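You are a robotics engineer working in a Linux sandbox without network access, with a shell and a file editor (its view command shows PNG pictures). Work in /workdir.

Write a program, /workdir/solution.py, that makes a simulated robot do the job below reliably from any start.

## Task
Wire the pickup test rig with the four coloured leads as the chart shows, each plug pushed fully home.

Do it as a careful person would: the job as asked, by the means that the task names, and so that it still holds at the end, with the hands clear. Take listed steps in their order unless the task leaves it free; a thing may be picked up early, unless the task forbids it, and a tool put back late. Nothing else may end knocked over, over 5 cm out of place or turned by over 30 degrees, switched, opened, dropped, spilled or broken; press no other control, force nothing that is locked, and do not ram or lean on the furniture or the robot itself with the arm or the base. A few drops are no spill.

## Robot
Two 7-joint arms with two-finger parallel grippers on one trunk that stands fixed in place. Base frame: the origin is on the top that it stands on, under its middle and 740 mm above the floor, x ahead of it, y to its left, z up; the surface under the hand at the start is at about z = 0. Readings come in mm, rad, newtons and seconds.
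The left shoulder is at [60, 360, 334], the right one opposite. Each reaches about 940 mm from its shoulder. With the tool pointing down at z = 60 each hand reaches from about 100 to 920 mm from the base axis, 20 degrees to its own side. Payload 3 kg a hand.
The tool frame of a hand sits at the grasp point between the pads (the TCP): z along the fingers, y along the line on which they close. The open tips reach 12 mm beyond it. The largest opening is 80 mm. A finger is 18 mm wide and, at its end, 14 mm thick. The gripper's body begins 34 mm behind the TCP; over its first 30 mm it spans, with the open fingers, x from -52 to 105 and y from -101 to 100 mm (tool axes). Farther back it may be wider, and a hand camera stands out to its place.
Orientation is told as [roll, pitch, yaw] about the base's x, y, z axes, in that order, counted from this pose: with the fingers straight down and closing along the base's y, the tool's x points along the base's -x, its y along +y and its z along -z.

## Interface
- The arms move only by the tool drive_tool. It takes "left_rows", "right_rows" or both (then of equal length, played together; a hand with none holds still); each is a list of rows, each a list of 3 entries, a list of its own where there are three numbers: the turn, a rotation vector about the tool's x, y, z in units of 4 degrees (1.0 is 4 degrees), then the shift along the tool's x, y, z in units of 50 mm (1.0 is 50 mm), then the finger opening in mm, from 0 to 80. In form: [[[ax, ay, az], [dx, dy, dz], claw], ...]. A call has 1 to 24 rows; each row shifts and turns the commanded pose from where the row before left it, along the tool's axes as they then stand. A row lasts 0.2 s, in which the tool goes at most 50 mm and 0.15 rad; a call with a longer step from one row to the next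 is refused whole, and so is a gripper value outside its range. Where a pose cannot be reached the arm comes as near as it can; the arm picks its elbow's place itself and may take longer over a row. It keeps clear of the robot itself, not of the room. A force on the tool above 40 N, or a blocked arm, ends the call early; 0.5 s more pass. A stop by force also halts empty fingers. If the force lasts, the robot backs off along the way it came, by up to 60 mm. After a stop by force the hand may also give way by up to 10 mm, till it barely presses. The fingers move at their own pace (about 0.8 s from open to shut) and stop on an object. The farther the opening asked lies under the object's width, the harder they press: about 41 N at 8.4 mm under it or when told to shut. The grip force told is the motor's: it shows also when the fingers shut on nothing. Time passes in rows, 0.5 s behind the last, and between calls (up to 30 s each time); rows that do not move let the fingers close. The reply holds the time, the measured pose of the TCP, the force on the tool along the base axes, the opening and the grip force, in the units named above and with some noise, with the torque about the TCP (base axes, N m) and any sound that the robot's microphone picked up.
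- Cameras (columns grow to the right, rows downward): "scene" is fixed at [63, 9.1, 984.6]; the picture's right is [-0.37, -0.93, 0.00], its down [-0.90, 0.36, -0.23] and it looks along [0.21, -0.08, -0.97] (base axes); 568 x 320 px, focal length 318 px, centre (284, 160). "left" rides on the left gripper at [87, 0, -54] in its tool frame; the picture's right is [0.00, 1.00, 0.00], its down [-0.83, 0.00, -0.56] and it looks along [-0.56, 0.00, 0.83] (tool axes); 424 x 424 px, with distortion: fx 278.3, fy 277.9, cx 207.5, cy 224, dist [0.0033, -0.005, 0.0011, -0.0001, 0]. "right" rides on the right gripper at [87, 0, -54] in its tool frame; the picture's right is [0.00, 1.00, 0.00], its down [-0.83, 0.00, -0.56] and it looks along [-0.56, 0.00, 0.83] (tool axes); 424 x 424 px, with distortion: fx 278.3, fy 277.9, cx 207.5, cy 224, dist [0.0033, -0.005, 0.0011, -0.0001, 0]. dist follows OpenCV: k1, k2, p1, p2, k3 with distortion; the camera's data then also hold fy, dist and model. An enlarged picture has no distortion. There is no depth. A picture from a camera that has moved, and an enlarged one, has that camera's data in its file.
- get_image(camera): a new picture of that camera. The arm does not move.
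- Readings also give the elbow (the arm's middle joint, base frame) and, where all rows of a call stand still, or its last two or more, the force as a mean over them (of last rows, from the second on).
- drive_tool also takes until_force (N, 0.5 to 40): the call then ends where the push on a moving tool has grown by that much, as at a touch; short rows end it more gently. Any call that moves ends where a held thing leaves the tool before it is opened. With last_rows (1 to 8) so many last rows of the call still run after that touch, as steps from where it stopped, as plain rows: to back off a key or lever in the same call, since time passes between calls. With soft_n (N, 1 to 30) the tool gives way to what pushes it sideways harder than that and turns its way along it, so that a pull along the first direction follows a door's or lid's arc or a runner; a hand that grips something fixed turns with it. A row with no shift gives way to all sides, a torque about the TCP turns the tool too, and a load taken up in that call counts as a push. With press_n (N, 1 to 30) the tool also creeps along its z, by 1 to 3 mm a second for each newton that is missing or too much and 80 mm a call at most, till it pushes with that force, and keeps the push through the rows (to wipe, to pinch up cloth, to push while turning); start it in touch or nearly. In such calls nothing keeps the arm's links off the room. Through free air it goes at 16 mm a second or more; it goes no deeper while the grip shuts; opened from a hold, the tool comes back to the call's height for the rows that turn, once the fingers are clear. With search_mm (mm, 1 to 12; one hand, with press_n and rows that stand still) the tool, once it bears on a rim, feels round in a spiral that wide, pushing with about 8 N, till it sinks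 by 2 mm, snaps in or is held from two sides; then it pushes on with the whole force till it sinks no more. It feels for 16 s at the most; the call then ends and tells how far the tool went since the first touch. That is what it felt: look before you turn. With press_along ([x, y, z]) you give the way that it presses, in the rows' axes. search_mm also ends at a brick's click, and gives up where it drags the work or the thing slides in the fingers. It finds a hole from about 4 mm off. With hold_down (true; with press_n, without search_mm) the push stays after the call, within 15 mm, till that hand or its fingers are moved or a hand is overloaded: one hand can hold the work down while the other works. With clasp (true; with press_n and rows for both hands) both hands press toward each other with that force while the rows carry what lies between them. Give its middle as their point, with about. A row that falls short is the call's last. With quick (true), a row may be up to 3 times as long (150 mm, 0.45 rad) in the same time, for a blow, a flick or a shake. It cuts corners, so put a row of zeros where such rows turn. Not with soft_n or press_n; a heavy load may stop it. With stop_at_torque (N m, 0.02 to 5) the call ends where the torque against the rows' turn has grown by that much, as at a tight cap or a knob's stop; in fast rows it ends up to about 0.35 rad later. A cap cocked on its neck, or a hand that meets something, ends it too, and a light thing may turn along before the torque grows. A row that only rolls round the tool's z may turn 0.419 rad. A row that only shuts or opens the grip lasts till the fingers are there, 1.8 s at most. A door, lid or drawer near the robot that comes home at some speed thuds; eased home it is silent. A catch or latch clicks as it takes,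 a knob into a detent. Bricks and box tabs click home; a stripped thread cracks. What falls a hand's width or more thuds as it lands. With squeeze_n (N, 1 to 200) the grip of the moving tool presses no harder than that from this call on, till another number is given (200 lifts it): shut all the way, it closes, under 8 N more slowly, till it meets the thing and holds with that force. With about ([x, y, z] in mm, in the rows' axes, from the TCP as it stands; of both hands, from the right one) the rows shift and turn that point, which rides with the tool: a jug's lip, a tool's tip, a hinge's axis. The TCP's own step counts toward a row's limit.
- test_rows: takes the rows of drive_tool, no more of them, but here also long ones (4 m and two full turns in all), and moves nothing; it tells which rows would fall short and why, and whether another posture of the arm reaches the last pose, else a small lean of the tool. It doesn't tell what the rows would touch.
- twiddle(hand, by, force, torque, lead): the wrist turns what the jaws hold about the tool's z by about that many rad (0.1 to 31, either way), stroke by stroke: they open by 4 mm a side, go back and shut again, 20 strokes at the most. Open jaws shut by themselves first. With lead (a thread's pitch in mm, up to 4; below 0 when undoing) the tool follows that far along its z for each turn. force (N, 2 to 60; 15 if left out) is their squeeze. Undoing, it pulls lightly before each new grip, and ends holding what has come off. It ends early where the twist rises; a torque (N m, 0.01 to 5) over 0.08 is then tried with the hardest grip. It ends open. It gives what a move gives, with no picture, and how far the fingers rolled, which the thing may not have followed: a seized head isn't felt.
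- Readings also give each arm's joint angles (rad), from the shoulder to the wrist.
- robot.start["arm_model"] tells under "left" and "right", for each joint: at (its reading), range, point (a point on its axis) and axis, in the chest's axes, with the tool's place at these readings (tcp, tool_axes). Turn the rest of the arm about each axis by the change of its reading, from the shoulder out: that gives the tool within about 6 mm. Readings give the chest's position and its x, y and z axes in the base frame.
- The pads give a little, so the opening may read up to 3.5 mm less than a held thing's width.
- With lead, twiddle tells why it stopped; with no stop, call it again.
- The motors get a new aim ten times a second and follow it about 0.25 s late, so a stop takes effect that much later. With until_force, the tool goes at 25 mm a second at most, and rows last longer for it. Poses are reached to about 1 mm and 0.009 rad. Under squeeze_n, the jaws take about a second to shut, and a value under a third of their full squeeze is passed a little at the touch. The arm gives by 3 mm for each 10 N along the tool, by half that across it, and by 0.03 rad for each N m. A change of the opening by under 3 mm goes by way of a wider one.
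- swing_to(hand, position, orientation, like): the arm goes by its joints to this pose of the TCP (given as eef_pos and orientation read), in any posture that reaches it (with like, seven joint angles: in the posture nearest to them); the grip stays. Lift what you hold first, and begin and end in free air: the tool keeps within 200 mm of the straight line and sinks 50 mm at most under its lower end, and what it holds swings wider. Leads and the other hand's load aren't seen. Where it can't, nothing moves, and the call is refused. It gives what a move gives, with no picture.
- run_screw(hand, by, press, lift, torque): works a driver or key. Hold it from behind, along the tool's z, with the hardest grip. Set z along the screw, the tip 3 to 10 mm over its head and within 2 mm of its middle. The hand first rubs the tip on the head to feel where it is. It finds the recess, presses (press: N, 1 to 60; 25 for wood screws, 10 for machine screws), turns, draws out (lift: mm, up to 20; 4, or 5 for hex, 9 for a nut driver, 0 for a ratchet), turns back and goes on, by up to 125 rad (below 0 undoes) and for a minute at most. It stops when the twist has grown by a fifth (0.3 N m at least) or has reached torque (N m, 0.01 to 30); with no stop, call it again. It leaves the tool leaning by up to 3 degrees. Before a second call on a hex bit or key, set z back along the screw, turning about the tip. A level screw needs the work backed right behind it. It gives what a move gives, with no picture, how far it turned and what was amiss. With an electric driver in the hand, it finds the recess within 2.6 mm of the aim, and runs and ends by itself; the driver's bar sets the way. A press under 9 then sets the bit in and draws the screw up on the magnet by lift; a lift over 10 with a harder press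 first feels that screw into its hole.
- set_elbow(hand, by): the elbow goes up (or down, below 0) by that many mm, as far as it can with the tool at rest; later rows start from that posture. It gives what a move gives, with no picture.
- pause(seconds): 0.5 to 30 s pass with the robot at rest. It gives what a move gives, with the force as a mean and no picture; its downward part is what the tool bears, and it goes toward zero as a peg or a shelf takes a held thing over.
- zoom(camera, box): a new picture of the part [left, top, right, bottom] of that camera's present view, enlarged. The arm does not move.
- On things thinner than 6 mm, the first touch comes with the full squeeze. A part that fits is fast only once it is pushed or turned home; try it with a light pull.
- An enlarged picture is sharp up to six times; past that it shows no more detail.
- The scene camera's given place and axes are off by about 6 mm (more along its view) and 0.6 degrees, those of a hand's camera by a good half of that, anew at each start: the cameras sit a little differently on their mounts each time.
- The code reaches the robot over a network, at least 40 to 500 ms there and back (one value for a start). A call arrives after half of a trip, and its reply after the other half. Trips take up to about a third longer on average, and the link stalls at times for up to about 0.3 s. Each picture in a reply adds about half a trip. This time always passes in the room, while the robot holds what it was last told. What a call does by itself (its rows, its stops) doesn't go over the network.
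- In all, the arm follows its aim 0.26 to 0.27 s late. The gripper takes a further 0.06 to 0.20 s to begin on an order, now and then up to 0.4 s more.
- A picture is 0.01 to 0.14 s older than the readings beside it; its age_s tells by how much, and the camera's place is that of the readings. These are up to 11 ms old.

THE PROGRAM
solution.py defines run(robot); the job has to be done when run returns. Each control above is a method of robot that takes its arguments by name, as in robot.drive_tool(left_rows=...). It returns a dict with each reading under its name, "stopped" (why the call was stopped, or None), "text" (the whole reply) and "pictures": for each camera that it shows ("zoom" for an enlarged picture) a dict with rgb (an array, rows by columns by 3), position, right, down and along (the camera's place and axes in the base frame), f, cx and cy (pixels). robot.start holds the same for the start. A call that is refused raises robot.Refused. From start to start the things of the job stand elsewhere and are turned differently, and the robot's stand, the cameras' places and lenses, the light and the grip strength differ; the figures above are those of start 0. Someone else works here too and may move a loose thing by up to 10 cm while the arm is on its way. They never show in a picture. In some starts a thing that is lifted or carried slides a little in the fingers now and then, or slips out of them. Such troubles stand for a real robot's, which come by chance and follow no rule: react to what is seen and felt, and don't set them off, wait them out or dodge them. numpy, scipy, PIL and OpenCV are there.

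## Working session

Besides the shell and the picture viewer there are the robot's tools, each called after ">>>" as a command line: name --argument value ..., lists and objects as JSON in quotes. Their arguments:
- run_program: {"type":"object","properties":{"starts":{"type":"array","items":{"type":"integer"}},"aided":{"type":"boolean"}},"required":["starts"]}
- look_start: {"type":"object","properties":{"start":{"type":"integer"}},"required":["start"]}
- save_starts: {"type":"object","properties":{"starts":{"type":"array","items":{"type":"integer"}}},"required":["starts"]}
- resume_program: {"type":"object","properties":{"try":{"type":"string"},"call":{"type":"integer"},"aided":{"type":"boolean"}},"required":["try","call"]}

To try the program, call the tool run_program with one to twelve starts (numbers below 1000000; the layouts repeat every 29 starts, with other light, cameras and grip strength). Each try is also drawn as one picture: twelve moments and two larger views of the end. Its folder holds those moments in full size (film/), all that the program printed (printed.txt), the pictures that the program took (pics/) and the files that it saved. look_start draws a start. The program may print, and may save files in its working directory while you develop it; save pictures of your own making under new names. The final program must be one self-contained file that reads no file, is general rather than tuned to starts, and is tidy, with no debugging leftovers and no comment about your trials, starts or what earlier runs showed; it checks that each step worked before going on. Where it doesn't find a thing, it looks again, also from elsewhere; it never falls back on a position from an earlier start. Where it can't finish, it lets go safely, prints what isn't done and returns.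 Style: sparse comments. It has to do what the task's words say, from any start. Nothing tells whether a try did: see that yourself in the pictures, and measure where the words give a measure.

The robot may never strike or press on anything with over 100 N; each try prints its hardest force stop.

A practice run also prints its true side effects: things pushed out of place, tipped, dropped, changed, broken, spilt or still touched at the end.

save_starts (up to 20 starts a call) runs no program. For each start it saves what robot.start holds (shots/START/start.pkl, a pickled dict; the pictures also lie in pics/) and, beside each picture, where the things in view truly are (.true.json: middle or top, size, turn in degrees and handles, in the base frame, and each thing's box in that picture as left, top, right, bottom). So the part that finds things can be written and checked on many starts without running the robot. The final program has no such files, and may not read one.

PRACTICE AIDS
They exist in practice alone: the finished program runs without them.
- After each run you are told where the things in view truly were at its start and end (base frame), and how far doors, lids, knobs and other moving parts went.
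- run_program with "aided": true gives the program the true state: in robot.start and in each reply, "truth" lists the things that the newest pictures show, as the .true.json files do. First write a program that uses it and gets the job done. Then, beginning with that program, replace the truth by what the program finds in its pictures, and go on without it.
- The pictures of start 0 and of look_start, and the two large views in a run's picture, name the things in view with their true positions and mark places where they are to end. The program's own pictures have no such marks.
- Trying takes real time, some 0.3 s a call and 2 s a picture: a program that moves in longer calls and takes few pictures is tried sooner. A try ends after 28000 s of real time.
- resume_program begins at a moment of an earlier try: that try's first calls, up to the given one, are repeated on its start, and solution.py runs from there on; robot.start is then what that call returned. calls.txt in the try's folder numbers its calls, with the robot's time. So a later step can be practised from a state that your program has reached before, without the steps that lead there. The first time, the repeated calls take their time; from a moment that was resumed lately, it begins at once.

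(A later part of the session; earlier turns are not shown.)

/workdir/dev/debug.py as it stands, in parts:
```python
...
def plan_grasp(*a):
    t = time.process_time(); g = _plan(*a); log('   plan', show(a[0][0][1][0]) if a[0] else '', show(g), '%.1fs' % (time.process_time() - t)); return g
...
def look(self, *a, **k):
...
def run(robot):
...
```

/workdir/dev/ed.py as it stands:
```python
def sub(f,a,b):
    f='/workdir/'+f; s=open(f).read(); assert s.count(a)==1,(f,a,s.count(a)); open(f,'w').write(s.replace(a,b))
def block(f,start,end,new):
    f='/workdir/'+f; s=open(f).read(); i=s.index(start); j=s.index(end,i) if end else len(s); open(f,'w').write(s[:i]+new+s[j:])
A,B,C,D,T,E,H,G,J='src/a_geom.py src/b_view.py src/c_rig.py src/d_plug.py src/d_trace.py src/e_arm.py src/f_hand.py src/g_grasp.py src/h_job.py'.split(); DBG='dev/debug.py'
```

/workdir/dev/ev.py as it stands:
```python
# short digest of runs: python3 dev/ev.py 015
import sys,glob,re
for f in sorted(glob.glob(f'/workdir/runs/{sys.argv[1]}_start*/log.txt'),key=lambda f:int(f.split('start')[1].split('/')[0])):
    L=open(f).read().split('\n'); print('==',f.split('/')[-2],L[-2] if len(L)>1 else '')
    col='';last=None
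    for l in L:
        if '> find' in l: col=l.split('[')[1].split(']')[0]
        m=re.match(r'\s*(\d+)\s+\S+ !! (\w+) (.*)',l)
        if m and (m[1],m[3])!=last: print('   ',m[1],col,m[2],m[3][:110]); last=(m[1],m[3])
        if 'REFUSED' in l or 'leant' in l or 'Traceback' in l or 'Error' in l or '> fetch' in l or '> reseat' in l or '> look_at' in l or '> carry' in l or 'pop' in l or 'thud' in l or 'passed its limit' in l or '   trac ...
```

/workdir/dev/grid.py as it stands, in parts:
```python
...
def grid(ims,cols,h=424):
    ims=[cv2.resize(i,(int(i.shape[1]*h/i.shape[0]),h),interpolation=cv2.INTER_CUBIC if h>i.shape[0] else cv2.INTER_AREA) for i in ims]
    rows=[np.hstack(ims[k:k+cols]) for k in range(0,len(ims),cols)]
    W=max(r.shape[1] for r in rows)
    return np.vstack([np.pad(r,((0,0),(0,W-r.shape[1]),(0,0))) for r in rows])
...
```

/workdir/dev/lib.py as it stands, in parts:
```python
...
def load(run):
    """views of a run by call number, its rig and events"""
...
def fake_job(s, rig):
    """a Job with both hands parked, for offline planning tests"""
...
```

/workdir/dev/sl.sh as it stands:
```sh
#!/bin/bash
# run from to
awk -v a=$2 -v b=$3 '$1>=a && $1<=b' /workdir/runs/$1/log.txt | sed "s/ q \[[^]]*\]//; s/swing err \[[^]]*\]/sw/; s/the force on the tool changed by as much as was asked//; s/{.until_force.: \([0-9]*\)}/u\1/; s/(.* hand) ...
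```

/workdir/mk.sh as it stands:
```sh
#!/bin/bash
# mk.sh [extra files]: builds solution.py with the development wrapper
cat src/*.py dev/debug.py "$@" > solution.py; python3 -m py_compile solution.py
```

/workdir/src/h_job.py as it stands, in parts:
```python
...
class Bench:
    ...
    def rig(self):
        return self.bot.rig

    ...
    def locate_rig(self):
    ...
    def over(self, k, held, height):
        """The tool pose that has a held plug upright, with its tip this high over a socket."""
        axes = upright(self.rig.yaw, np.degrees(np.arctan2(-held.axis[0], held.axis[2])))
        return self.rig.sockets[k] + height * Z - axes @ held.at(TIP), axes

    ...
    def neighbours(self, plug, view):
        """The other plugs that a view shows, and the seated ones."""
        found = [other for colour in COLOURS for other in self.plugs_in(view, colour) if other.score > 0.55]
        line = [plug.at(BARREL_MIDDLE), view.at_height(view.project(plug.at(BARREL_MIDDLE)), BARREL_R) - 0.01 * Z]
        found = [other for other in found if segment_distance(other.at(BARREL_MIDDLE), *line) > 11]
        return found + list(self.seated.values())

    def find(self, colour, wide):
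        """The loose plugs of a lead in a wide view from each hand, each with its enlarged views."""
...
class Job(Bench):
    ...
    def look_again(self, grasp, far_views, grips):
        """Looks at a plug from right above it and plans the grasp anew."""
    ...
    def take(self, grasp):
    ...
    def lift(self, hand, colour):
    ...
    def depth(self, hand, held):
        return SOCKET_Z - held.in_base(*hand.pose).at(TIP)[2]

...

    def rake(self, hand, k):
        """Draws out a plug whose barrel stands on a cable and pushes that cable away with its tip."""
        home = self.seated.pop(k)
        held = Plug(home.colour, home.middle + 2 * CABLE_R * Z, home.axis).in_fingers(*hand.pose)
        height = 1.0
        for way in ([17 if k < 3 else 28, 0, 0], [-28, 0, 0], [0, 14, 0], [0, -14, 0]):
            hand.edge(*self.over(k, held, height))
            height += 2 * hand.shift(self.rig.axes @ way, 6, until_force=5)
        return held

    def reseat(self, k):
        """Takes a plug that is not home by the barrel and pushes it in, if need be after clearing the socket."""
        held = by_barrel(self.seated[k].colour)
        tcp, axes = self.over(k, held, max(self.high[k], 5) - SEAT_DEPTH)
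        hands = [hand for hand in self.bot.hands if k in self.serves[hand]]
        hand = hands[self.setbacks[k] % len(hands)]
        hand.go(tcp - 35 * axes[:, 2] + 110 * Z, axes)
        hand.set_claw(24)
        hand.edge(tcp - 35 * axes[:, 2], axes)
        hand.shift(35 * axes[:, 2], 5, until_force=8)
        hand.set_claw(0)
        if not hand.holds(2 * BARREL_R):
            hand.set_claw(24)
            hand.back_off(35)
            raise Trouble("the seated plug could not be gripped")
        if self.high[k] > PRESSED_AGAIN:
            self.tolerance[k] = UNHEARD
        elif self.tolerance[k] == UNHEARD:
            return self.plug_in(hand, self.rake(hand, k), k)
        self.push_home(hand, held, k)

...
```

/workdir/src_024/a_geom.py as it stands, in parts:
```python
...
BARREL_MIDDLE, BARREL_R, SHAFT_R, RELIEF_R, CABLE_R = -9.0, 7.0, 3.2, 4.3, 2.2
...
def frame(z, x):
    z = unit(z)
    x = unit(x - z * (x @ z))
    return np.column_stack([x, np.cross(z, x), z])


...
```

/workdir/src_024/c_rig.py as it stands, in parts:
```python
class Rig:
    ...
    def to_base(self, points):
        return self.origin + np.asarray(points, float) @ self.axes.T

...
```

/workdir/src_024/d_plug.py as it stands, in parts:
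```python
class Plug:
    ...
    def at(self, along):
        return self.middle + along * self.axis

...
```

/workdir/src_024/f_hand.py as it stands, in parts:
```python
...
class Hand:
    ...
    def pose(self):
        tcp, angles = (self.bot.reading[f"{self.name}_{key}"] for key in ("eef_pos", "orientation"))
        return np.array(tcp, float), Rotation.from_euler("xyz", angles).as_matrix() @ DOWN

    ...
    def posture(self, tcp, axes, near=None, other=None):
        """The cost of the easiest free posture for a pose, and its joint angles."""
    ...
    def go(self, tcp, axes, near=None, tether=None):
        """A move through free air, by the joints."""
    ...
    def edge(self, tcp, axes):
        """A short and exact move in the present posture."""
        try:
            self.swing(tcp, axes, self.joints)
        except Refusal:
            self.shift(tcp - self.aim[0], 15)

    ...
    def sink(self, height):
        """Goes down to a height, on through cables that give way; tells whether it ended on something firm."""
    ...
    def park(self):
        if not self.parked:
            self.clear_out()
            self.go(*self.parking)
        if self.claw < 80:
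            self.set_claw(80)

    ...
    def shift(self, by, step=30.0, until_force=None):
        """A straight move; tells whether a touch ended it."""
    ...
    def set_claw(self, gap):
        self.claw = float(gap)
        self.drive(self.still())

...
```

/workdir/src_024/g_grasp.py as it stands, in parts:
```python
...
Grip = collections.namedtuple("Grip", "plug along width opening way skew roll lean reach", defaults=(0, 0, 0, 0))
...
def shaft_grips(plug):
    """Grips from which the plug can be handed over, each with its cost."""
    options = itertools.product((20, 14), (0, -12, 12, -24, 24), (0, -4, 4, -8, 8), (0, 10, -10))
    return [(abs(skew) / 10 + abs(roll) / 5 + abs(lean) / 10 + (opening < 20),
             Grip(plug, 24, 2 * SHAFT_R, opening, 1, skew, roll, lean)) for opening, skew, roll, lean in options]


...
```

```bash
cd /workdir && for s in 6 28; do n=$(grep 'FORCED' runs/026_start$s/log.txt | awk '{print $1}'); echo == $s $n; dev/sl.sh 026_start$s $n 999 190 | grep -v height | head -64; done; python3 dev/ev.py 026 | grep -v look_at | cut -c1-120
```

```text
== 6 391
391 662.0 seated [0, 1, 2, 3, 4, 5, 6, 7] {}
391 662.0 FORCED RAKE
393 662.0 > look_at_socket [2]
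394 668.2 . l 0 sw [334.6 -21.3 263.1] F [ 0. -0.6 -0.4] g 79.8
396 672.9 . l 0 sw [419.8 329.8 499.7] F [-0.7 0. -0.3] g 79.8
396 672.9 < look_at_socket -1.3
398 672.9 > look_at_socket [5]
399 675.3 . r 0 sw [ 328.7 -267.1 275.9] F [ 1.6 0. -0.1] g 80.2
400 678.0 . r 0 sw [ 338.8 -197.8 257.3] F [0.5 0.1 0. ] g 80.2
402 682.0 . r 0 sw [ 419.6 -329.8 500. ] F [-0.1 0.2 -0.2] g 80.2
402 682.0 < look_at_socket -1.8
404 682.0 seated [0, 1, 2, 3, 4, 5, 6, 7] {2: np.float64(-1.254999141509562), 5: np.float64(-1.7803299539863962)}
404 682.0 > reseat [2]
405 686.4 . l 0 sw [423.8 -19.9 216.3] F [0. 0.4 0.5] g 79.8
406 687.8 . l 1 [423.9 -19.8 216.3] F [ 0.7 -0.4 0.4] g 23.5
407 688.9 . l 0 sw [423.3 -19.9 106.6] F [-0.3 -0.1 -0.3] g 23.5
408 690.9 . l 7 u8 [410.4 -21.1 74.1] F [-1.2 -0.1 0.2] g 23.5
409 692.1 . l 1 [410.6 -20.6 74.3] F [-0.6 2.6 1. ] g 13.0
409 692.1 > rake [left 2]
410 693.0 . l 0 sw [410.1 -19.9 98.9] F [-1.7 -1. 0.1] g 13.0 heard: pop
411 694.2 . l 3 u5 [428.3 -20.3 100.1] F [-2. -0.9 2.6] g 13.0
412 695.1 . l 0 sw [411.3 -19.9 99.3] F [ 2.5 -0.3 0.7] g 13.4
413 696.8 . l 5 u5 [382.9 -20.9 99.7] F [1.6 0.2 3.1] g 13.2
414 697.7 . l 0 sw [410.4 -21. 102.8] F [-3.1 1.1 8.6] g 13.4
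415 698.9 . l 3 u5 [410.5 -17.8 102.6] F [-0.2 -0.4 1.6] g 13.3 stopped in row 3 
416 699.7 . l 0 sw [410.7 -19.2 102.4] F [-1. 1.9 7.1] g 13.3
417 700.9 . l 3 u5 [411.6 -24.9 102.4] F [-0.4 -1.7 2.2] g 13.3 stopped in row 3 
417 700.9 < rake <blue [-6.6 0. 17.7] [-0.392 -0. 0.92 ] 0.00>
417 700.9 > plug_in [left <blue [-6.6 0. 17.7] [-0.392 -0. 0.92 ] 0.00> 2]
418 701.7 . l 0 sw [410.7 -19.3 103.5] F [0.1 0.3 0.5] g 13.3
419 702.8 . l 5 u5 [410.7 -19.5 102.5] F [ 0.3 -0.1 0.7] g 13.3 stopped in row 2 
420 709.6 . l 10 {'press_n': 16, 'search_mm': 7} [409.5 -20. 72.8] F [ 0.4 -0.6 1. ] g 13.3 the left tool went since the first touch: [-1.2, -0.1, -29.6] heard: snap stopped in row 10 it san
420 709.6 > push_home [left <blue [-6.6 0. 17.7] [-0.392 -0. 0.92 ] 0.00> 2 True]
421 713.0 . l 14 {'press_n': 18, 'soft_n': 1} [410. -20. 72.7] F [-1.2 0.6 19.1] g 13.3
422 714.6 . l 1 [410. -19.9 72.6] F [-0.3 -0.5 -0.4] g 20.1
423 715.5 . l 0 sw [424.9 -19.4 103.9] F [ 0.5 0.9 -0.1] g 20.1
424 720.2 . l 9 u5 [400.3 -19.3 203.9] F [0. 0.8 0.1] g 20.1
425 724.3 . l 0 sw [419.7 329.5 499.8] F [ 1.1 -0.2 1.2] g 20.1
426 725.7 . l 1 [419.8 329.4 499.7] F [-0.4 -0.4 0.5] g 79.9
430 725.7 > look_at_socket [5]
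431 728.6 . r 0 sw [ 329.4 -266.6 275.9] F [ 0. 0.1 -0.2] g 80.2
432 731.3 . r 0 sw [ 338.6 -198.4 256.9] F [-0.1 0.3 0.2] g 80.2
434 734.2 . r 0 sw [ 329.3 -266.7 275.9] F [-0.9 -0.2 -0.6] g 80.2
435 736.2 . r 0 sw [ 420.2 -330.1 500.3] F [ 0. -0.3 0.9] g 80.2
435 736.2 < look_at_socket -1.5
437 736.2 seated [0, 1, 2, 3, 4, 5, 6, 7] {5: np.float64(-1.5259147159425424)}
437 736.2 > reseat [5]
438 740.9 . l 0 sw [ 423.3 -201. 216.6] F [ 0.7 -0.4 0.7] g 79.9
439 742.5 . l 1 [ 423.6 -200.8 215.9] F [ 0.2 0.9 -0.1] g 23.5
440 743.5 . l 0 sw [ 423.4 -201. 106.6] F [ 0.2 -0.6 -1.8] g 23.5
441 745.5 . l 7 u8 [ 409.7 -201.1 74.2] F [-0.8 0.7 0.2] g 23.5
442 746.5 . l 1 [ 409.7 -201.1 74.2] F [ 0.1 -0.7 1.1] g 13.3
442 746.5 > rake [left 5]
443 747.4 . l 0 sw [ 409.7 -200.9 99.1] F [-0.1 1.2 0.3] g 13.3 heard: pop
444 749.1 . l 5 u5 [ 437.9 -200.3 99.1] F [-0.6 0.1 1.8] g 13.3
445 750.0 . l 0 sw [ 412.8 -201.1 102.3] F [3.5 1.2 6.2] g 12.9
446 751.8 . l 5 u5 [ 382.5 -201.2 99.5] F [1.5 0.6 2.6] g 13.4
447 752.7 . l 0 sw [ 409.3 -201.6 101.7] F [-3.7 -0.2 6.1] g 13.3
448 753.9 . l 3 u5 [ 410.2 -188.7 101.4] F [ 0. -3.3 5.3] g 13.2
449 754.8 . l 0 sw [ 411.6 -200. 101.3] F [0.5 3. 7.6] g 13.2
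450 756.0 . l 3 u5 [ 411. -213.6 101.3] F [0.8 3.5 6.1] g 13.2
450 756.0 < rake <yellow [-7.5 0. 17.3] [-0.392 -0. 0.92 ] 0.00>
450 756.0 > plug_in [left <yellow [-7.5 0. 17.3] [-0.392 -0. 0.92 ] 0.00> 5]
451 756.8 . l 0 sw [ 409.6 -201. 103.2] F [0.3 0.6 0.4] g 13.2
== 28 350
350 625.7 seated [0, 1, 2, 3, 4, 5, 6, 7] {}
350 625.7 FORCED RAKE
352 625.7 > look_at_socket [2]
353 632.6 . l 0 sw [339.1 33.2 257.3] F [0.6 1.1 0.3] g 80.0
355 637.4 . l 0 sw [420.1 330.3 500.2] F [ 0. 0.7 -0.4] g 80.0
355 637.4 < look_at_socket -1.3
357 637.4 > look_at_socket [5]
358 642.1 . r 0 sw [ 339.4 -151.7 260. ] F [ 0.2 0.3 -0.9] g 80.1
360 646.4 . r 0 sw [ 419.6 -329.7 500.1] F [0.2 0.7 0. ] g 80.1
360 646.4 < look_at_socket -1.3
362 646.4 seated [0, 1, 2, 3, 4, 5, 6, 7] {2: np.float64(-1.2729174866800443), 5: np.float64(-1.2605662602793388)}
362 646.4 > reseat [2]
363 651.1 . l 0 sw [423.1 29.6 216.3] F [ 0.8 0.2 -0.4] g 80.0
364 652.6 . l 1 [423.2 29.8 216.3] F [-0.7 0.2 -0.2] g 23.5
365 653.7 . l 0 sw [423.3 29.9 107. ] F [-0.4 0.8 0.3] g 23.5
366 655.8 . l 7 u8 [409.6 29.7 73.5] F [-0.5 0.1 0.6] g 23.5
367 656.9 . l 1 [409.8 30.1 73.6] F [-0.7 -1.3 0.5] g 12.8
367 656.9 > rake [left 2]
368 657.8 . l 0 sw [409.6 30.2 98.3] F [ 0.7 0. -0.9] g 12.8 heard: pop
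369 659.0 . l 3 u5 [411.9 29.9 98.1] F [ 3.3 0.4 -0.7] g 12.8 stopped in row 2 
370 659.9 . l 0 sw [411.2 29.9 100.2] F [ 3.9 -0.4 -2.4] g 12.8
371 661.6 . l 5 u5 [397.9 29.4 102.2] F [1.2 0.1 1. ] g 12.9 stopped in row 5 
372 662.5 . l 0 sw [406.8 30. 102.4] F [-5.9 -0.1 3.1] g 12.9
373 663.8 . l 3 u5 [410.2 44.1 103. ] F [-0.2 -1.6 3.2] g 12.8
374 664.7 . l 0 sw [410.4 31. 103.1] F [0.7 2.2 4.3] g 12.8
375 666.0 . l 3 u5 [410.1 16.3 103.2] F [-0.3 2.6 3.5] g 12.8
375 666.0 < rake <blue [-7.1 -0. 16.8] [-0.392 -0. 0.92 ] 0.00>
375 666.0 > plug_in [left <blue [-7.1 -0. 16.8] [-0.392 -0. 0.92 ] 0.00> 2]
376 666.9 . l 0 sw [409.7 30. 103.3] F [0.2 0.3 1.3] g 12.8
377 667.9 . l 5 u5 [409.9 30.1 103.3] F [-0.3 0.1 1.6] g 12.8 stopped in row 2 
378 678.0 . l 10 {'press_n': 16, 'search_mm': 7} [409.5 29.8 73.4] F [-0.4 0. 1.2] g 12.8 the left tool went since the first touch: [-0.3, -0.1, -29.6] heard: snap stopped in row 10 it sank 
378 678.0 > push_home [left <blue [-7.1 -0. 16.8] [-0.392 -0. 0.92 ] 0.00> 2 True]
379 681.4 . l 14 {'press_n': 18, 'soft_n': 1} [409.8 29.9 73.3] F [ 1.1 -1.8 17.1] g 12.8
380 683.2 . l 1 [409.8 30. 73.3] F [ 0. -1. 0.] g 19.8
381 684.2 . l 0 sw [424.1 30.6 105.1] F [-1.1 -0.1 0.5] g 19.8
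382 689.0 . l 9 u5 [399.7 29.3 205. ] F [ 0.4 -0.2 0.4] g 19.8
383 693.1 . l 0 sw [419.7 330.7 500.3] F [ 0.3 -0.6 0.5] g 19.8
384 695.1 . l 1 [419.7 330. 499.8] F [-0.4 0.5 0.2] g 79.7
388 695.1 > look_at_socket [5]
389 700.4 . r 0 sw [ 339.6 -151.7 259.6] F [0.1 0. 0.2] g 80.1
391 704.8 . r 0 sw [ 419.9 -330.2 500.1] F [ 0.1 0.8 -0.2] g 80.1
391 704.8 < look_at_socket -1.5
393 704.8 seated [0, 1, 2, 3, 4, 5, 6, 7] {5: np.float64(-1.5100515130625136)}
393 704.8 > reseat [5]
394 709.9 . l 0 sw [ 423.3 -150.7 215.7] F [-0.5 -0.4 0. ] g 79.7
395 711.4 . l 1 [ 423.4 -150.6 215.9] F [-0.2 0.9 -0.5] g 23.8
396 712.5 . l 0 sw [ 423.6 -150.8 106.7] F [-0.3 -0.2 0.8] g 23.8
397 714.6 . l 7 u8 [ 409.1 -150.5 74.4] F [ 0.5 -0.2 0.2] g 23.8
398 715.9 . l 1 [ 409.4 -150.5 74.6] F [ 0.5 -0.8 0.6] g 12.7
398 715.9 > rake [left 5]
399 716.8 . l 0 sw [ 409.2 -151.1 99.1] F [-1.9 1.6 -0.2] g 12.7 heard: pop
400 718.6 . l 5 u5 [ 437.7 -151.2 100.1] F [-2. -0.1 2.9] g 12.8
401 719.6 . l 0 sw [ 410.7 -151.2 101.3] F [ 3.3 -1.2 5.5] g 12.7
402 721.5 . l 5 u5 [ 380.7 -151.3 98.8] F [-0.1 0.6 -0.7] g 12.7
403 722.5 . l 0 sw [ 408.7 -151.1 98.8] F [-0.7 0.2 0.9] g 12.7
404 723.8 . l 3 u5 [ 409.7 -136.8 99. ] F [-1.4 0.2 -0.7] g 12.6
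405 724.7 . l 0 sw [ 409.6 -151. 99.4] F [ 1. 0.8 -0.4] g 12.6
406 726.0 . l 3 u5 [ 409.6 -164.8 99.1] F [-0.3 -0.5 -0.1] g 12.6
406 726.0 < rake <yellow [-7.5 -0. 17.7] [-0.388 0. 0.921] 0.00>
406 726.0 > plug_in [left <yellow [-7.5 -0. 17.7] [-0.388 0. 0.921] 0.00> 5]
407 726.9 . l 0 sw [ 408.9 -151.2 104.4] F [ 0.6 -0.6 -0.4] g 12.6
408 728.2 . l 5 u5 [ 409.9 -150.8 98.1] F [0.7 0.1 0.8] g 12.6 stopped in row 3 
409 734.3 . l 10 {'press_n': 16, 'search_mm': 7} [ 415. -149.2 91. ] F [-0.4 -0.2 -0.4] g 12.6 the left tool went since the first touch: [4.6, 1.7, -6.4] stopped in row 10 it sank and bears 
409 734.3 > push_home [left <yellow [-7.5 -0. 17.7] [-0.388 0. 0.921] 0.00> 5 False]
== 026_start5 603 1090.0 real 2058
   * white  84 149.0   84 149.0 > fetch [white]
   * white  99 177.6   array([0. , 0. , 5.1]), 3.0)> <white [ 347.  -125.9    7. ] [-0.084  0.996  0.   ] 0.93> [-47.2  
   * yellow 194 360.2  194 360.2 > fetch [yellow]
   * yellow 207 386.0  0, array([0. , 0. , 0.6]), 5.7)> <yellow [365.7  30.9   7. ] [-0.097 -0.995  0.   ] 0.78> [-65.9 
   * blue 361 655.5  361 655.5 > fetch [blue]
   * blue 378 682.6  y([   0.,    0., -137.]), 3.5)> <blue [ 198.1 -173.6    7. ] [-0.686  0.728  0.   ] 0.79> [ 26.7 -7
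   * blue 443 792.5  443 792.5 > fetch [blue]
   * blue 456 819.8  rray([   0.,    0., -165.]), 0.2)> <blue [ 174.4 -211.3    7. ] [-0.965 -0.263  0.   ] 0.84> [50.4 
   * blue 531 956.7  531 956.7 > reseat [2]
   * blue 537 968.1   err [ 0.1  0.2 -0.1] [410.5  30.1  97.2] F [-1.4 -0.7  1. ] g 13.2 q [0.5 0.4 0.2 2.2 0.2 0.9 0.5]
   * blue 562 1009.6 562 1009.6 > reseat [5]
   * blue 568 1021.1 r [-0.6 -0.  -0.1] [ 409.5 -151.1  101. ] F [-0.9  1.1  0.6] g 12.8 q [0.9 0.7 0.  1.7 0.3 1.1 0.7]
== 026_start6 476 821.0 real 1509
   * yellow 158 260.7  158 260.7 > fetch [yellow]
   * yellow 171 281.0  array([  0.,   0., 179.]), 3.9)> <yellow [356.3 -15.    7. ] [-0.186 -0.983  0.   ] 0.90> [-56.5 
   * blue 357 598.8    . REFUSED swing_to [ 241.2 -284.5  119.4] [1.2 0.6 0.1 1.5 0.  1.2 0.6] it found no way there; no
   * blue 359 600.6    . REFUSED swing_to [ 240.4 -288.3   60. ] [1.2 0.7 0.1 1.6 0.  1.  0.6] it found no way there; no
   * blue 404 682.0  404 682.0 > reseat [2]
   * blue 410 693.0  0.5 -0.1 -0. ] [410.1 -19.9  98.9] F [-1.7 -1.   0.1] g 13.0 q [ 0.9  0.4 -0.1  2.1  0.4  1.   0.5]
   * blue 437 736.2  437 736.2 > reseat [5]
   * blue 443 747.4  r [-0.  -0.1  0.3] [ 409.7 -200.9   99.1] F [-0.1  1.2  0.3] g 13.3 q [0.9 0.8 0.1 1.5 0.3 1.1 0.8]
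    454 blue plug_in the plug did not find the socket
== 026_start23 440 760.9 real 1353
   * blue 381 659.2  381 659.2 > reseat [2]
   * blue 387 670.7   err [-0.6 -0.1 -0. ] [410.1  30.   98.5] F [-2.7  1.2  0.8] g 13.2 q [0.6 0.4 0.1 2.2 0.3 0.9 0.5]
   * blue 412 715.3  412 715.3 > reseat [5]
   * blue 418 726.9  r [-0.9 -0.2 -0.1] [ 409.3 -151.1   98.4] F [-1.   0.4 -0.2] g 13.2 q [0.9 0.7 0.  1.7 0.3 1.1 0.7]
== 026_start24 530 863.3 real 1475
   * white  86 128.8   86 128.8 > fetch [white]
   * white 103 156.8  ray([ 0. ,  0. , -0.4]), 5.6)> <white [ 362.5 -217.4    7. ] [-0.121  0.993  0.   ] 0.87> [-62.8  
   * white 130 199.4  130 199.4 > fetch [white]
   * white 147 223.6  ray([ 0. ,  0. , 85.7]), 5.8)> <white [ 362.1 -217.4    7. ] [-0.167  0.986  0.   ] 0.81> [-62.3  
   * blue 409 669.0  409 669.0 > fetch [blue]
   * blue 472 771.8  472 771.8 > reseat [2]
   * blue 478 782.9  0.3  0.3 -0.2] [409.6  30.5  98.6] F [-1.3 -0.5  0.5] g 13.4 q [ 0.9  0.4 -0.2  2.2  0.4  0.9  0.4]
   * blue 503 824.4  503 824.4 > reseat [5]
   * blue 509 835.8  r [-0.3  0.2 -0.3] [ 409.2 -150.6   98.9] F [-0.8  0.1 -0.3] g 12.8 q [0.8 0.7 0.1 1.7 0.3 1.1 0.7]
== 026_start25 513 931.2 real 1689
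   * white  78 131.0   78 131.0 > fetch [white]
   * yellow 165 280.0  165 280.0 > fetch [yellow]
   * yellow 178 302.1  ay([  0. ,   0. , 169.9]), 3.8)> <yellow [354.6   1.5   7. ] [-0.195 -0.981  0.   ] 0.87> [-55.  
   * blue 415 726.7  415 726.7 > reseat [2]
   * blue 421 737.9  0.3  0.9  0.2] [410.1 -18.9  99.5] F [ 0.  -0.1 -0.8] g 13.1 q [ 0.9  0.4 -0.1  2.1  0.4  1.   0.5]
    432 blue plug_in the plug did not find the socket
   * blue 467 847.6  467 847.6 > reseat [5]
   * blue 473 859.0  r [-0.1  0.1  0. ] [ 409.2 -200.7   99.8] F [-2.5  0.2 -0.7] g 13.5 q [0.9 0.8 0.1 1.5 0.3 1.1 0.8]
== 026_start26 621 1154.9 real 1929
   * white  74 136.4   74 136.4 > fetch [white]
   * white  89 162.8    0. ,    0. , -170.9]), 2.3)> <white [ 349.6 -220.8    7. ] [-0.185  0.983  0.   ] 0.94> [-49.8  
    244 yellow look_again there is no room for the fingers
    246 yellow wire there is no room for the fingers
   * yellow 261 468.6  261 468.6 > fetch [yellow]
   * yellow 276 496.3  array([ 0. ,  0. , 16.8]), 4.1)> <yellow [331.3  -1.3   7. ] [-0.295  0.955  0.   ] 0.65> [-81.5 
   * yellow 345 618.0  345 618.0 > fetch [yellow]
   * yellow 358 644.9  rray([0. , 0. , 1.5]), 10.8)> <yellow [365.4  -2.2   7. ] [-0.115 -0.993  0.   ] 0.89> [-115.6  -
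   * blue 540 994.9  540 994.9 > reseat [2]
   * blue 546 1006.9 0.6 -0.1 -0.3] [409.2 -19.7  98.4] F [-0.9  0.6 -0.2] g 13.1 q [ 0.9  0.4 -0.1  2.1  0.4  1.   0.5]
   * blue 577 1067.5 577 1067.5 > reseat [5]
   * blue 583 1080.0 r [-0.4  0.   0.6] [ 410.3 -200.6   99.1] F [-1.7  1.   0.5] g 13.2 q [0.9 0.8 0.1 1.5 0.3 1.1 0.8]
== 026_start27 471 855.9 real 1445
   * yellow 158 282.5  158 282.5 > fetch [yellow]
   * yellow 171 307.9  0, array([0. , 0. , 0.7]), 6.4)> <yellow [366.2  12.9   7. ] [-0.109 -0.994  0.   ] 0.80> [-66.4 
   * blue 403 715.5  403 715.5 > reseat [2]
   * blue 409 727.1   err [-0.8  0.2  0.1] [409.2  30.3  99.4] F [-0.5 -0.7  0. ] g 12.9 q [0.6 0.4 0.1 2.2 0.3 0.9 0.5]
   * blue 434 769.7  434 769.7 > reseat [5]
   * blue 440 781.4  r [-0.4  0.4 -0.6] [ 409.2 -150.5   97.9] F [ 0.7 -0.3 -0.3] g 12.7 q [0.9 0.7 0.  1.7 0.3 1.1 0.7]
    451 blue plug_in the plug did not find the socket
== 026_start28 434 779.2 real 1316
   * blue 362 646.4  362 646.4 > reseat [2]
   * blue 368 657.8   err [-0.2  0.2  0.1] [409.6  30.2  98.3] F [ 0.7  0.  -0.9] g 12.8 q [0.6 0.4 0.1 2.2 0.3 0.9 0.5]
   * blue 393 704.8  393 704.8 > reseat [5]
   * blue 399 716.8  r [-0.2 -0.1 -0.1] [ 409.2 -151.1   99.1] F [-1.9  1.6 -0.2] g 12.7 q [0.8 0.7 0.  1.7 0.3 1.1 0.7]
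== 026_start35 508 965.1 real 1589
   * yellow 156 293.9  156 293.9 > fetch [yellow]
   * yellow 169 320.6  ay([  0. ,   0. , 177.1]), 4.0)> <yellow [356.1 -15.5   7. ] [-0.197 -0.98   0.   ] 0.88> [-56.3 
   * blue 352 671.6  USED swing_to [ 242.6 -286.5  205. ] [ 1.3  0.5 -0.   1.7  0.   0.9  0.5] it found no way there; no
   * blue 353 681.0  USED swing_to [ 242.6 -286.5  205. ] [ 1.3  0.5 -0.   1.7  0.   0.9  0.5] it found no way there; no
   * blue 354 683.0  USED swing_to [ 242.6 -286.5  205. ] [ 1.3  0.5 -0.   1.7  0.   0.9  0.5] it found no way there; no
   * blue 355 684.8  USED swing_to [ 242.6 -286.5  205. ] [ 1.3  0.5 -0.   1.7  0.   0.9  0.5] it found no way there; no
   * blue 356 686.5  USED swing_to [ 242.6 -286.5  205. ] [ 1.3  0.5 -0.   1.7  0.   0.9  0.5] it found no way there; no
    356 blue look_again the left arm found no way
    358 blue wire the left arm found no way
   * blue 369 691.5  369 691.5 > fetch [blue]
   * blue 380 716.2  USED swing_to [ 268.  -308.   118.4] [ 1.3  0.6  0.   1.6 -0.   1.   0.7] it found no way there; no
   * blue 382 718.6  y([  0. ,  -0. , -33.9]), 0.6)> <blue [ 260.7 -303.     8.9] [-0.813  0.561 -0.156] 0.86> [-10.9  5
   * blue 449 858.3  449 858.3 > reseat [2]
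   * blue 455 870.9  0.4  0.4  0.3] [409.9 -19.3  98.4] F [-0.5  0.5 -1.1] g 12.9 q [ 0.9  0.4 -0.1  2.1  0.4  1.   0.5]
   * blue 480 916.1  480 916.1 > reseat [5]
   * blue 486 929.2  r [-0.5  0.2  0.5] [ 409.2 -200.5   98.6] F [-0.1  0.  -0.1] g 13.0 q [0.9 0.8 0.1 1.5 0.3 1.1 0.8]
== 026_start64 476 939.1 real 1594
   * yellow 156 299.1  156 299.1 > fetch [yellow]
   * yellow 169 327.1  ay([  0. ,   0. , 178.3]), 4.0)> <yellow [357.7 -17.2   7. ] [-0.143 -0.99   0.   ] 0.72> [-58.  
   * blue 353 689.0  USED swing_to [ 247.2 -293.5  205. ] [ 1.3  0.5 -0.   1.7  0.   1.   0.6] it found no way there; no
   * blue 354 699.0  USED swing_to [ 247.2 -293.5  205. ] [ 1.3  0.5 -0.   1.7  0.   1.   0.6] it found no way there; no
   * blue 355 701.1  USED swing_to [ 247.2 -293.5  205. ] [ 1.3  0.5 -0.   1.7  0.   1.   0.6] it found no way there; no
   * blue 356 702.9  USED swing_to [ 247.2 -293.5  205. ] [ 1.3  0.5 -0.   1.7  0.   1.   0.6] it found no way there; no
   * blue 359 709.4  USED swing_to [ 247.2 -293.5  118.4] [ 1.3  0.5  0.   1.7 -0.   1.   0.6] it found no way there; no
   * blue 404 799.2  404 799.2 > reseat [2]
   * blue 410 812.2  0.1  0.5  0.8] [409.4 -19.4  99.2] F [-0.3 -0.2  0.5] g 12.8 q [ 0.9  0.4 -0.1  2.1  0.4  0.9  0.5]
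   * blue 435 858.3  435 858.3 > reseat [5]
   * blue 441 871.6  r [-0.3 -0.1  0.7] [ 409.  -201.    99.1] F [-1.2  0.2 -0.7] g 12.8 q [0.9 0.8 0.1 1.5 0.3 1.1 0.8]
```

```bash
cd /workdir && for s in 6 35 64 5 23 24 25 26 27 28; do awk '/FORCED/{exit} /height/{h[$4" "$5]=$NF} /seated/{l=$0} END{printf "%s |", l; for(k in h) printf " %s", h[k]; print ""}' runs/026_start$s/log.txt; done
python3 - <<'E'
exec(open('dev/ed.py').read())
block(J,"    def rake(self","    def reseat(self",'''    def rake(self, hand, held, k):
        """Draws out a plug whose barrel stands on a cable, feels for the nut and sweeps it clear with the tip."""
        del self.seated[k]
        tcp, axes = self.over(k, held, 14)
        errors = []
        for aside in (-4.5, 4.5):
            hand.edge(tcp, axes)
            hand.edge(tcp + aside * X - 3 * Z, axes)
            hand.shift(-18 * Z, 2, until_force=2)
            errors.append(self.depth(hand, held))
        held = Plug(held.colour, held.at(-min(max(errors), 4)), held.axis)
        hand.edge(tcp, axes)
        for way in ([17 if k < 3 else 28, 0, 0], [-28, 0, 0], [0, 15, 0], [0, -15, 0]):
            hand.edge(*self.over(k, held, 1.6))
            hand.shift(self.rig.axes @ way, 6, until_force=2.5)
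        return held

''')
sub(J,"self.rake(hand, k)","self.rake(hand, held, k)")
E
cat > dev/x3.py <<'E'
def main(job):
    for hand in job.bot.hands:
        hand.claw = 80.0
        hand.shift(np.array([-20, 0, max(10, 380 - hand.pose[0][2])]), 45)
        hand.park()
    job.locate_rig()
    job.wiring = dict(white=[6, 7], yellow=[1, 5], red=[0, 4], blue=[2, 3])
    wide = [hand.look(job.rig.to_base([-140, 40 * hand.side, 0]), 230) for hand in job.bot.hands]
    found = job.find('blue', wide)
    best = None
    for plug, views in found:
        for hand in job.bot.hands:
            g = plan_grasp(shaft_grips(plug)[:1], [hand], job.neighbours(plug, wide[0]), wide[0])
            if g:
                target = job.rig.to_base([86, -39 + 6.3, 56])
                axes = frame(-Z, job.rig.axes[:, 0])
                c = g.cost + hand.posture(target, axes)[0]
                if best is None or c < best[0]: best = (c, g, views, target, axes)
    _, g, views, target, axes = best
    g = job.look_again(g, views, lambda p: shaft_grips(p)[:1])
    job.take(g); hand = g.hand
    job.lift(hand, 'blue')
    hand.go(target + [-120, 0, 150], axes)
    hand.edge(target + [-120, 0, 50], axes)
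    hand.shift(np.array([120, 0, -30.]), 15)
    hand.sink(54.5); hand.set_claw(20); hand.park()
    job.wiring = dict(white=[], yellow=[], red=[4], blue=[])
    job.locate_rig = job.learn_wiring = lambda: None
    for hand in job.bot.hands: hand.look(job.rig.sockets[4], 60)
    Job.run(job)
    for hand in job.bot.hands: hand.look(job.rig.sockets[4], 60)
E
./mk.sh dev/x3.py; python3 - <<'E'
exec(open('/workdir/dev/lib.py').read())
job=fake_job(0,Rig(410,-70,0))
for h in job.bot.hands: print(h.name,h.posture(job.rig.to_base([86,-33,56]),frame(-Z,X)), h.posture(job.rig.to_base([-34,-33,206]),frame(-Z,X)))
E
```

```text
391 662.0    seated [0, 1, 2, 3, 4, 5, 6, 7] {} | [51.0] [51.0] [51.0] [51.0] [51.0] [51.0] [51.0] [51.0]
437 834.7    seated [0, 1, 2, 3, 4, 5, 6, 7] {} | [51.0] [51.0] [51.0] [51.0] [51.0] [51.0] [51.0] [51.0]
392 774.6    seated [0, 1, 2, 3, 4, 5, 6, 7] {} | [51.0] [51.0] [51.0] [51.0] [51.0] [51.0] [51.0] [51.0]
519 935.6    seated [0, 1, 2, 3, 4, 5, 6, 7] {} | [51.0] [51.0] [51.0] [51.0] [51.0] [51.0] [51.0] [51.0]
369 638.3    seated [0, 1, 2, 3, 4, 5, 6, 7] {} | [51.0] [51.0] [51.0] [51.0] [51.0] [51.0] [51.0] [51.0]
460 751.8    seated [0, 1, 2, 3, 4, 5, 6, 7] {} | [51.0] [51.0] [51.0] [51.0] [51.0] [51.0] [51.0] [51.0]
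403 707.6    seated [0, 1, 2, 3, 4, 5, 6, 7] {} | [51.0] [52.0] [51.0] [51.0] [51.0] [51.0] [51.0] [51.0]
517 946.2    seated [0, 1, 2, 3, 4, 5, 6, 7] {} | [51.0] [51.0] [51.0] [51.0] [51.0] [51.0] [51.0] [51.0]
391 694.6    seated [0, 1, 2, 3, 4, 5, 6, 7] {} | [51.0] [51.0] [51.0] [51.0] [51.0] [51.0] [51.0] [51.0]
350 625.7    seated [0, 1, 2, 3, 4, 5, 6, 7] {} | [51.0] [51.0] [51.0] [51.0] [51.0] [51.0] [51.0] [51.0]
left (inf, None) (np.float64(0.00017784222118586793), array([ 0.98,  0.2 , -0.01,  2.16,  0.  ,  0.78, -2.17]))
right (inf, None) (np.float64(4.963373861862244e-05), array([ 0.68, -0.21,  0.  ,  2.68,  0.  ,  0.68, -2.46]))
```

```bash
cd /workdir && python3 - <<'E'
exec(open('dev/ed.py').read())
F='dev/x3.py'
sub(F,"g = plan_grasp(shaft_grips(plug)[:1], [hand]","g = plan_grasp(BG(plug), [hand]")
sub(F,"job.rig.to_base([86, -39 + 6.3, 56])","job.rig.to_base([53, -39 + 6.0, 56])")
sub(F,"frame(-Z, job.rig.axes[:, 0])","frame(-Z, -job.rig.axes[:, 0])")
sub(F,"lambda p: shaft_grips(p)[:1]","BG")
sub(F,"def main(job):","BG = lambda plug: [(0, Grip(plug, BARREL_MIDDLE, 2 * BARREL_R, 24, -1, 0))]\ndef main(job):")
sub(F,"hand.set_claw(20)","hand.set_claw(26)")
E
./mk.sh dev/x3.py; python3 - <<'E'
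exec(open('/workdir/dev/lib.py').read())
job=fake_job(0,Rig(410,-70,0))
for h in job.bot.hands: print(h.name,h.posture(job.rig.to_base([53,-33,56]),frame(-Z,-X)), h.posture(job.rig.to_base([-67,-33,206]),frame(-Z,-X)))
E
```

```text
left (np.float64(1.6064273756536578e-05), array([ 0.86,  0.62, -0.  ,  1.96,  0.  ,  0.56,  0.85])) (np.float64(0.009508218604015396), array([ 0.95,  0.15,  0.07,  2.23, -0.02,  0.76,  1.03]))
right (np.float64(0.18298816720067254), array([ 0.57,  0.36, -0.  ,  2.46,  0.  ,  0.33,  0.56])) (np.float64(0.016385277372540974), array([ 0.76, -0.29, -0.02,  2.75, -0.01,  0.68,  0.74]))
```

>>> run_program --starts '[23,24,27,28,9,18]' --aided true

```text
start 23: the program ran to its end; ended at 179 s after 98 calls; force stops 0; side effects: none; picture: runs/027_start23/film.png
truly, at the start (base frame, mm): red patch lead middle [212.0, 94.0, 3.0]; red jack plug middle [173.0, -37.0, 7.0], turned 179.0 degrees; red jack plug middle [212.0, -43.0, 7.0], turned -31.0 degrees; yellow patch lead middle [329.0, 113.0, 3.0]; yellow jack plug middle [294.0, -16.0, 7.0], turned 170.0 degrees; yellow jack plug middle [333.0, -26.0, 7.0], turned 176.0 degrees; blue patch lead middle [242.0, -318.0, 3.0]; blue jack plug middle [210.0, -184.0, 7.0], turned -4.0 degrees; blue jack plug middle [250.0, -181.0, 7.0], turned -10.0 degrees; white patch lead middle [355.0, -338.0, 3.0]; white jack plug middle [302.0, -216.0, 7.0], turned 19.0 degrees; white jack plug middle [339.0, -201.0, 7.0], turned 18.0 degrees; wiring chart middle [612.0, -17.0, 133.0], turned -88.0 degrees; pickup cover middle [385.0, 355.0, 17.0], turned -90.0 degrees
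truly, at the end (base frame, mm): red patch lead middle [343.0, -108.0, 59.0]; red jack plug middle [190.0, -70.0, 7.0], turned -114.0 degrees; red jack plug middle [410.0, -109.0, 51.0], turned -100.0 degrees; yellow patch lead middle [329.0, 113.0, 3.0]; yellow jack plug middle [294.0, -16.0, 7.0], turned 169.0 degrees; yellow jack plug middle [333.0, -26.0, 7.0], turned 168.0 degrees; blue patch lead middle [327.0, -65.0, 22.0]; blue jack plug middle [206.0, -166.0, 7.0], turned 133.0 degrees; blue jack plug middle [471.0, -105.0, 52.0], turned -97.0 degrees; white patch lead middle [355.0, -338.0, 3.0]; white jack plug middle [302.0, -216.0, 7.0], turned 19.0 degrees; white jack plug middle [339.0, -201.0, 7.0], turned 18.0 degrees
All plugs are home.
{}

start 24: the program ran to its end; ended at 171 s after 95 calls; force stops 0; side effects: none; picture: runs/027_start24/film.png
truly, at the start (base frame, mm): red patch lead middle [277.0, 89.0, 3.0]; red jack plug middle [202.0, -26.0, 7.0], turned 164.0 degrees; red jack plug middle [238.0, -42.0, 7.0], turned -53.0 degrees; yellow patch lead middle [342.0, 141.0, 4.0]; yellow jack plug middle [301.0, 14.0, 7.0], turned 169.0 degrees; yellow jack plug middle [340.0, 4.0, 7.0], turned 172.0 degrees; blue patch lead middle [263.0, -298.0, 3.0]; blue jack plug middle [203.0, -175.0, 7.0], turned 9.0 degrees; blue jack plug middle [241.0, -163.0, 7.0], turned 2.0 degrees; white patch lead middle [347.0, -357.0, 3.0]; white jack plug middle [319.0, -230.0, 7.0], turned 12.0 degrees; white jack plug middle [358.0, -220.0, 7.0], turned -22.0 degrees; wiring chart middle [597.0, -121.0, 133.0], turned -96.0 degrees; pickup cover middle [385.0, 355.0, 17.0], turned -90.0 degrees; pickup leaflet middle [593.0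, 520.0, 133.0], turned -90.0 degrees
truly, at the end (base frame, mm): red patch lead middle [373.0, -202.0, 68.0]; red jack plug middle [410.0, -109.0, 51.0], turned -96.0 degrees; red jack plug middle [264.0, -112.0, 11.0], turned 37.0 degrees; yellow patch lead middle [342.0, 141.0, 3.0]; yellow jack plug middle [300.0, 14.0, 7.0], turned -16.0 degrees; yellow jack plug middle [340.0, 4.0, 7.0], turned -17.0 degrees; blue patch lead middle [323.0, -68.0, 22.0]; blue jack plug middle [199.0, -164.0, 7.0], turned -53.0 degrees; blue jack plug middle [470.0, -109.0, 52.0], turned 76.0 degrees; white patch lead middle [347.0, -357.0, 3.0]; white jack plug middle [319.0, -230.0, 7.0], turned 12.0 degrees; white jack plug middle [358.0, -220.0, 7.0], turned -22.0 degrees
All plugs are home.
{}

start 27: the program ran to its end; ended at 181 s after 97 calls; force stops 0; side effects: none; picture: runs/027_start27/film.png
truly, at the start (base frame, mm): red jack plug middle [192.0, -20.0, 7.0], turned -140.0 degrees; red jack plug middle [225.0, 2.0, 7.0], turned 10.0 degrees; yellow patch lead middle [318.0, 138.0, 3.0]; yellow jack plug middle [327.0, 1.0, 7.0], turned -161.0 degrees; yellow jack plug middle [366.0, 10.0, 7.0], turned -155.0 degrees; blue patch lead middle [271.0, -298.0, 3.0]; blue jack plug middle [188.0, -189.0, 7.0], turned 20.0 degrees; blue jack plug middle [223.0, -170.0, 7.0], turned 14.0 degrees; white patch lead middle [374.0, -375.0, 3.0]; white jack plug middle [307.0, -264.0, 7.0], turned 33.0 degrees; white jack plug middle [339.0, -240.0, 7.0], turned -12.0 degrees; wiring chart middle [609.0, -28.0, 133.0], turned -92.0 degrees
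truly, at the end (base frame, mm): red patch lead middle [391.0, -7.0, 72.0]; red jack plug middle [240.0, -23.0, 8.0], turned -74.0 degrees; red jack plug middle [410.0, -109.0, 51.0], turned 88.0 degrees; yellow patch lead middle [318.0, 138.0, 3.0]; yellow jack plug middle [327.0, 1.0, 7.0], turned -161.0 degrees; yellow jack plug middle [366.0, 10.0, 7.0], turned -155.0 degrees; blue patch lead middle [314.0, -79.0, 19.0]; blue jack plug middle [184.0, -180.0, 7.0], turned -49.0 degrees; blue jack plug middle [470.0, -100.0, 52.0], turned 89.0 degrees; white patch lead middle [374.0, -375.0, 3.0]; white jack plug middle [307.0, -264.0, 7.0], turned 33.0 degrees; white jack plug middle [339.0, -240.0, 7.0], turned -12.0 degrees
All plugs are home.
{}

start 28: the program ran to its end; ended at 176 s after 96 calls; force stops 0; side effects: none; picture: runs/027_start28/film.png
truly, at the start (base frame, mm): red patch lead middle [239.0, 181.0, 3.0]; red jack plug middle [220.0, 46.0, 7.0], turned -173.0 degrees; red jack plug middle [259.0, 46.0, 7.0], turned -23.0 degrees; yellow patch lead middle [350.0, 133.0, 3.0]; yellow jack plug middle [303.0, 8.0, 7.0], turned 164.0 degrees; yellow jack plug middle [341.0, -6.0, 7.0], turned 171.0 degrees; blue patch lead middle [198.0, -187.0, 3.0]; blue jack plug middle [191.0, -50.0, 7.0], turned -14.0 degrees; blue jack plug middle [231.0, -54.0, 7.0], turned -20.0 degrees; white patch lead middle [275.0, -330.0, 3.0]; white jack plug middle [294.0, -194.0, 7.0], turned -24.0 degrees; white jack plug middle [332.0, -206.0, 7.0], turned -24.0 degrees; wiring chart middle [602.0, -140.0, 133.0], turned -96.0 degrees; pickup cover middle [385.0, 355.0, 17.0], turned -90.0 degrees
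truly, at the end (base frame, mm): red patch lead middle [416.0, -10.0, 93.0]; red jack plug middle [410.0, -109.0, 51.0], turned 89.0 degrees; red jack plug middle [284.0, 16.0, 14.0], turned 77.0 degrees; yellow patch lead middle [350.0, 132.0, 3.0]; yellow jack plug middle [304.0, 7.0, 7.0], turned 161.0 degrees; yellow jack plug middle [341.0, -6.0, 7.0], turned 171.0 degrees; blue patch lead middle [304.0, -170.0, 24.0]; blue jack plug middle [184.0, -47.0, 7.0], turned -156.0 degrees; blue jack plug middle [465.0, -93.0, 52.0], turned 116.0 degrees; white patch lead middle [275.0, -330.0, 3.0]; white jack plug middle [294.0, -194.0, 7.0], turned -23.0 degrees; white jack plug middle [332.0, -206.0, 7.0], turned -24.0 degrees
All plugs are home.
{}

start 9: the program ran to its end; ended at 197 s after 100 calls; force stops 0; side effects: none; picture: runs/027_start9/film.png
truly, at the start (base frame, mm): red patch lead middle [267.0, 152.0, 4.0]; red jack plug middle [214.0, 21.0, 7.0], turned -22.0 degrees; red jack plug middle [255.0, 20.0, 7.0], turned -17.0 degrees; yellow patch lead middle [320.0, 95.0, 8.0]; yellow jack plug middle [300.0, -37.0, 7.0], turned -6.0 degrees; yellow jack plug middle [339.0, -42.0, 7.0], turned 3.0 degrees; blue patch lead middle [248.0, -346.0, 3.0]; blue jack plug middle [201.0, -218.0, 7.0], turned 3.0 degrees; blue jack plug middle [240.0, -209.0, 7.0], turned -3.0 degrees; white patch lead middle [319.0, -310.0, 3.0]; white jack plug middle [285.0, -178.0, 7.0], turned -2.0 degrees; white jack plug middle [325.0, -173.0, 7.0], turned -2.0 degrees; wiring chart middle [626.0, -42.0, 133.0], turned -91.0 degrees
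truly, at the end (base frame, mm): red patch lead middle [406.0, 10.0, 87.0]; red jack plug middle [265.0, 36.0, 7.0], turned -80.0 degrees; red jack plug middle [410.0, -109.0, 51.0], turned 84.0 degrees; yellow patch lead middle [333.0, 94.0, 7.0]; yellow jack plug middle [306.0, -39.0, 8.0], turned 112.0 degrees; yellow jack plug middle [342.0, -41.0, 7.0], turned -179.0 degrees; blue patch lead middle [302.0, -72.0, 21.0]; blue jack plug middle [200.0, -205.0, 7.0], turned -34.0 degrees; blue jack plug middle [466.0, -96.0, 52.0], turned 74.0 degrees; white patch lead middle [319.0, -310.0, 3.0]; white jack plug middle [285.0, -178.0, 7.0], turned -2.0 degrees; white jack plug middle [325.0, -173.0, 7.0], turned -2.0 degrees
All plugs are home.
{}

start 18: the program ran to its end; ended at 189 s after 96 calls; force stops 0; side effects: none; picture: runs/027_start18/film.png
truly, at the start (base frame, mm): red patch lead middle [166.0, 100.0, 3.0]; red jack plug middle [164.0, -37.0, 7.0], turned -166.0 degrees; red jack plug middle [203.0, -32.0, 7.0], turned -16.0 degrees; yellow patch lead middle [348.0, 168.0, 3.0]; yellow jack plug middle [306.0, 37.0, 7.0], turned 177.0 degrees; yellow jack plug middle [346.0, 31.0, 7.0], turned -176.0 degrees; blue patch lead middle [219.0, -284.0, 3.0]; blue jack plug middle [176.0, -154.0, 7.0], turned 1.0 degrees; blue jack plug middle [215.0, -147.0, 7.0], turned -5.0 degrees; white patch lead middle [299.0, -237.0, 3.0]; white jack plug middle [283.0, -101.0, 7.0], turned -10.0 degrees; white jack plug middle [323.0, -102.0, 7.0], turned -9.0 degrees; wiring chart middle [623.0, -69.0, 133.0], turned -92.0 degrees
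truly, at the end (base frame, mm): red patch lead middle [394.0, -8.0, 73.0]; red jack plug middle [244.0, -25.0, 8.0], turned -75.0 degrees; red jack plug middle [410.0, -109.0, 51.0], turned 88.0 degrees; yellow patch lead middle [348.0, 168.0, 3.0]; yellow jack plug middle [306.0, 37.0, 7.0], turned 177.0 degrees; yellow jack plug middle [346.0, 31.0, 7.0], turned -176.0 degrees; blue patch lead middle [319.0, -67.0, 21.0]; blue jack plug middle [174.0, -144.0, 7.0], turned -74.0 degrees; blue jack plug middle [471.0, -100.0, 52.0], turned 88.0 degrees; white patch lead middle [299.0, -237.0, 3.0]; white jack plug middle [283.0, -101.0, 7.0], turned -9.0 degrees; white jack plug middle [323.0, -102.0, 7.0], turned -9.0 degrees
All plugs are home.
{}
```

```bash
cd /workdir && cat > dev/tail_views.py <<'E'
# tail_views.py RUN tag [cols size]: all views with this tag of all starts of a run
exec(open('/workdir/dev/lib.py').read())
ims=[]
for d in sorted(glob.glob(f'/workdir/runs/{sys.argv[1]}_start*')):
    V,rig,E=load(os.path.basename(d))
    for k,v in V.items():
        if v.meta['tag']==sys.argv[2] and k>int(os.environ.get('FROM',0)) and v.meta['hand'] in os.environ.get('HAND','left right'):
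            im=v.rgb[...,::-1].copy(); cv2.putText(im,f'{d.split("start")[1]}:{k}',(5,20),0,0.7,(0,255,0),2); ims.append(im)
cv2.imwrite('v/t.png',grid(ims,int(sys.argv[3]),int(sys.argv[4])))
E
FROM=45 HAND=right python3 dev/tail_views.py 027 main 4 330
```

```text
(no output)
```

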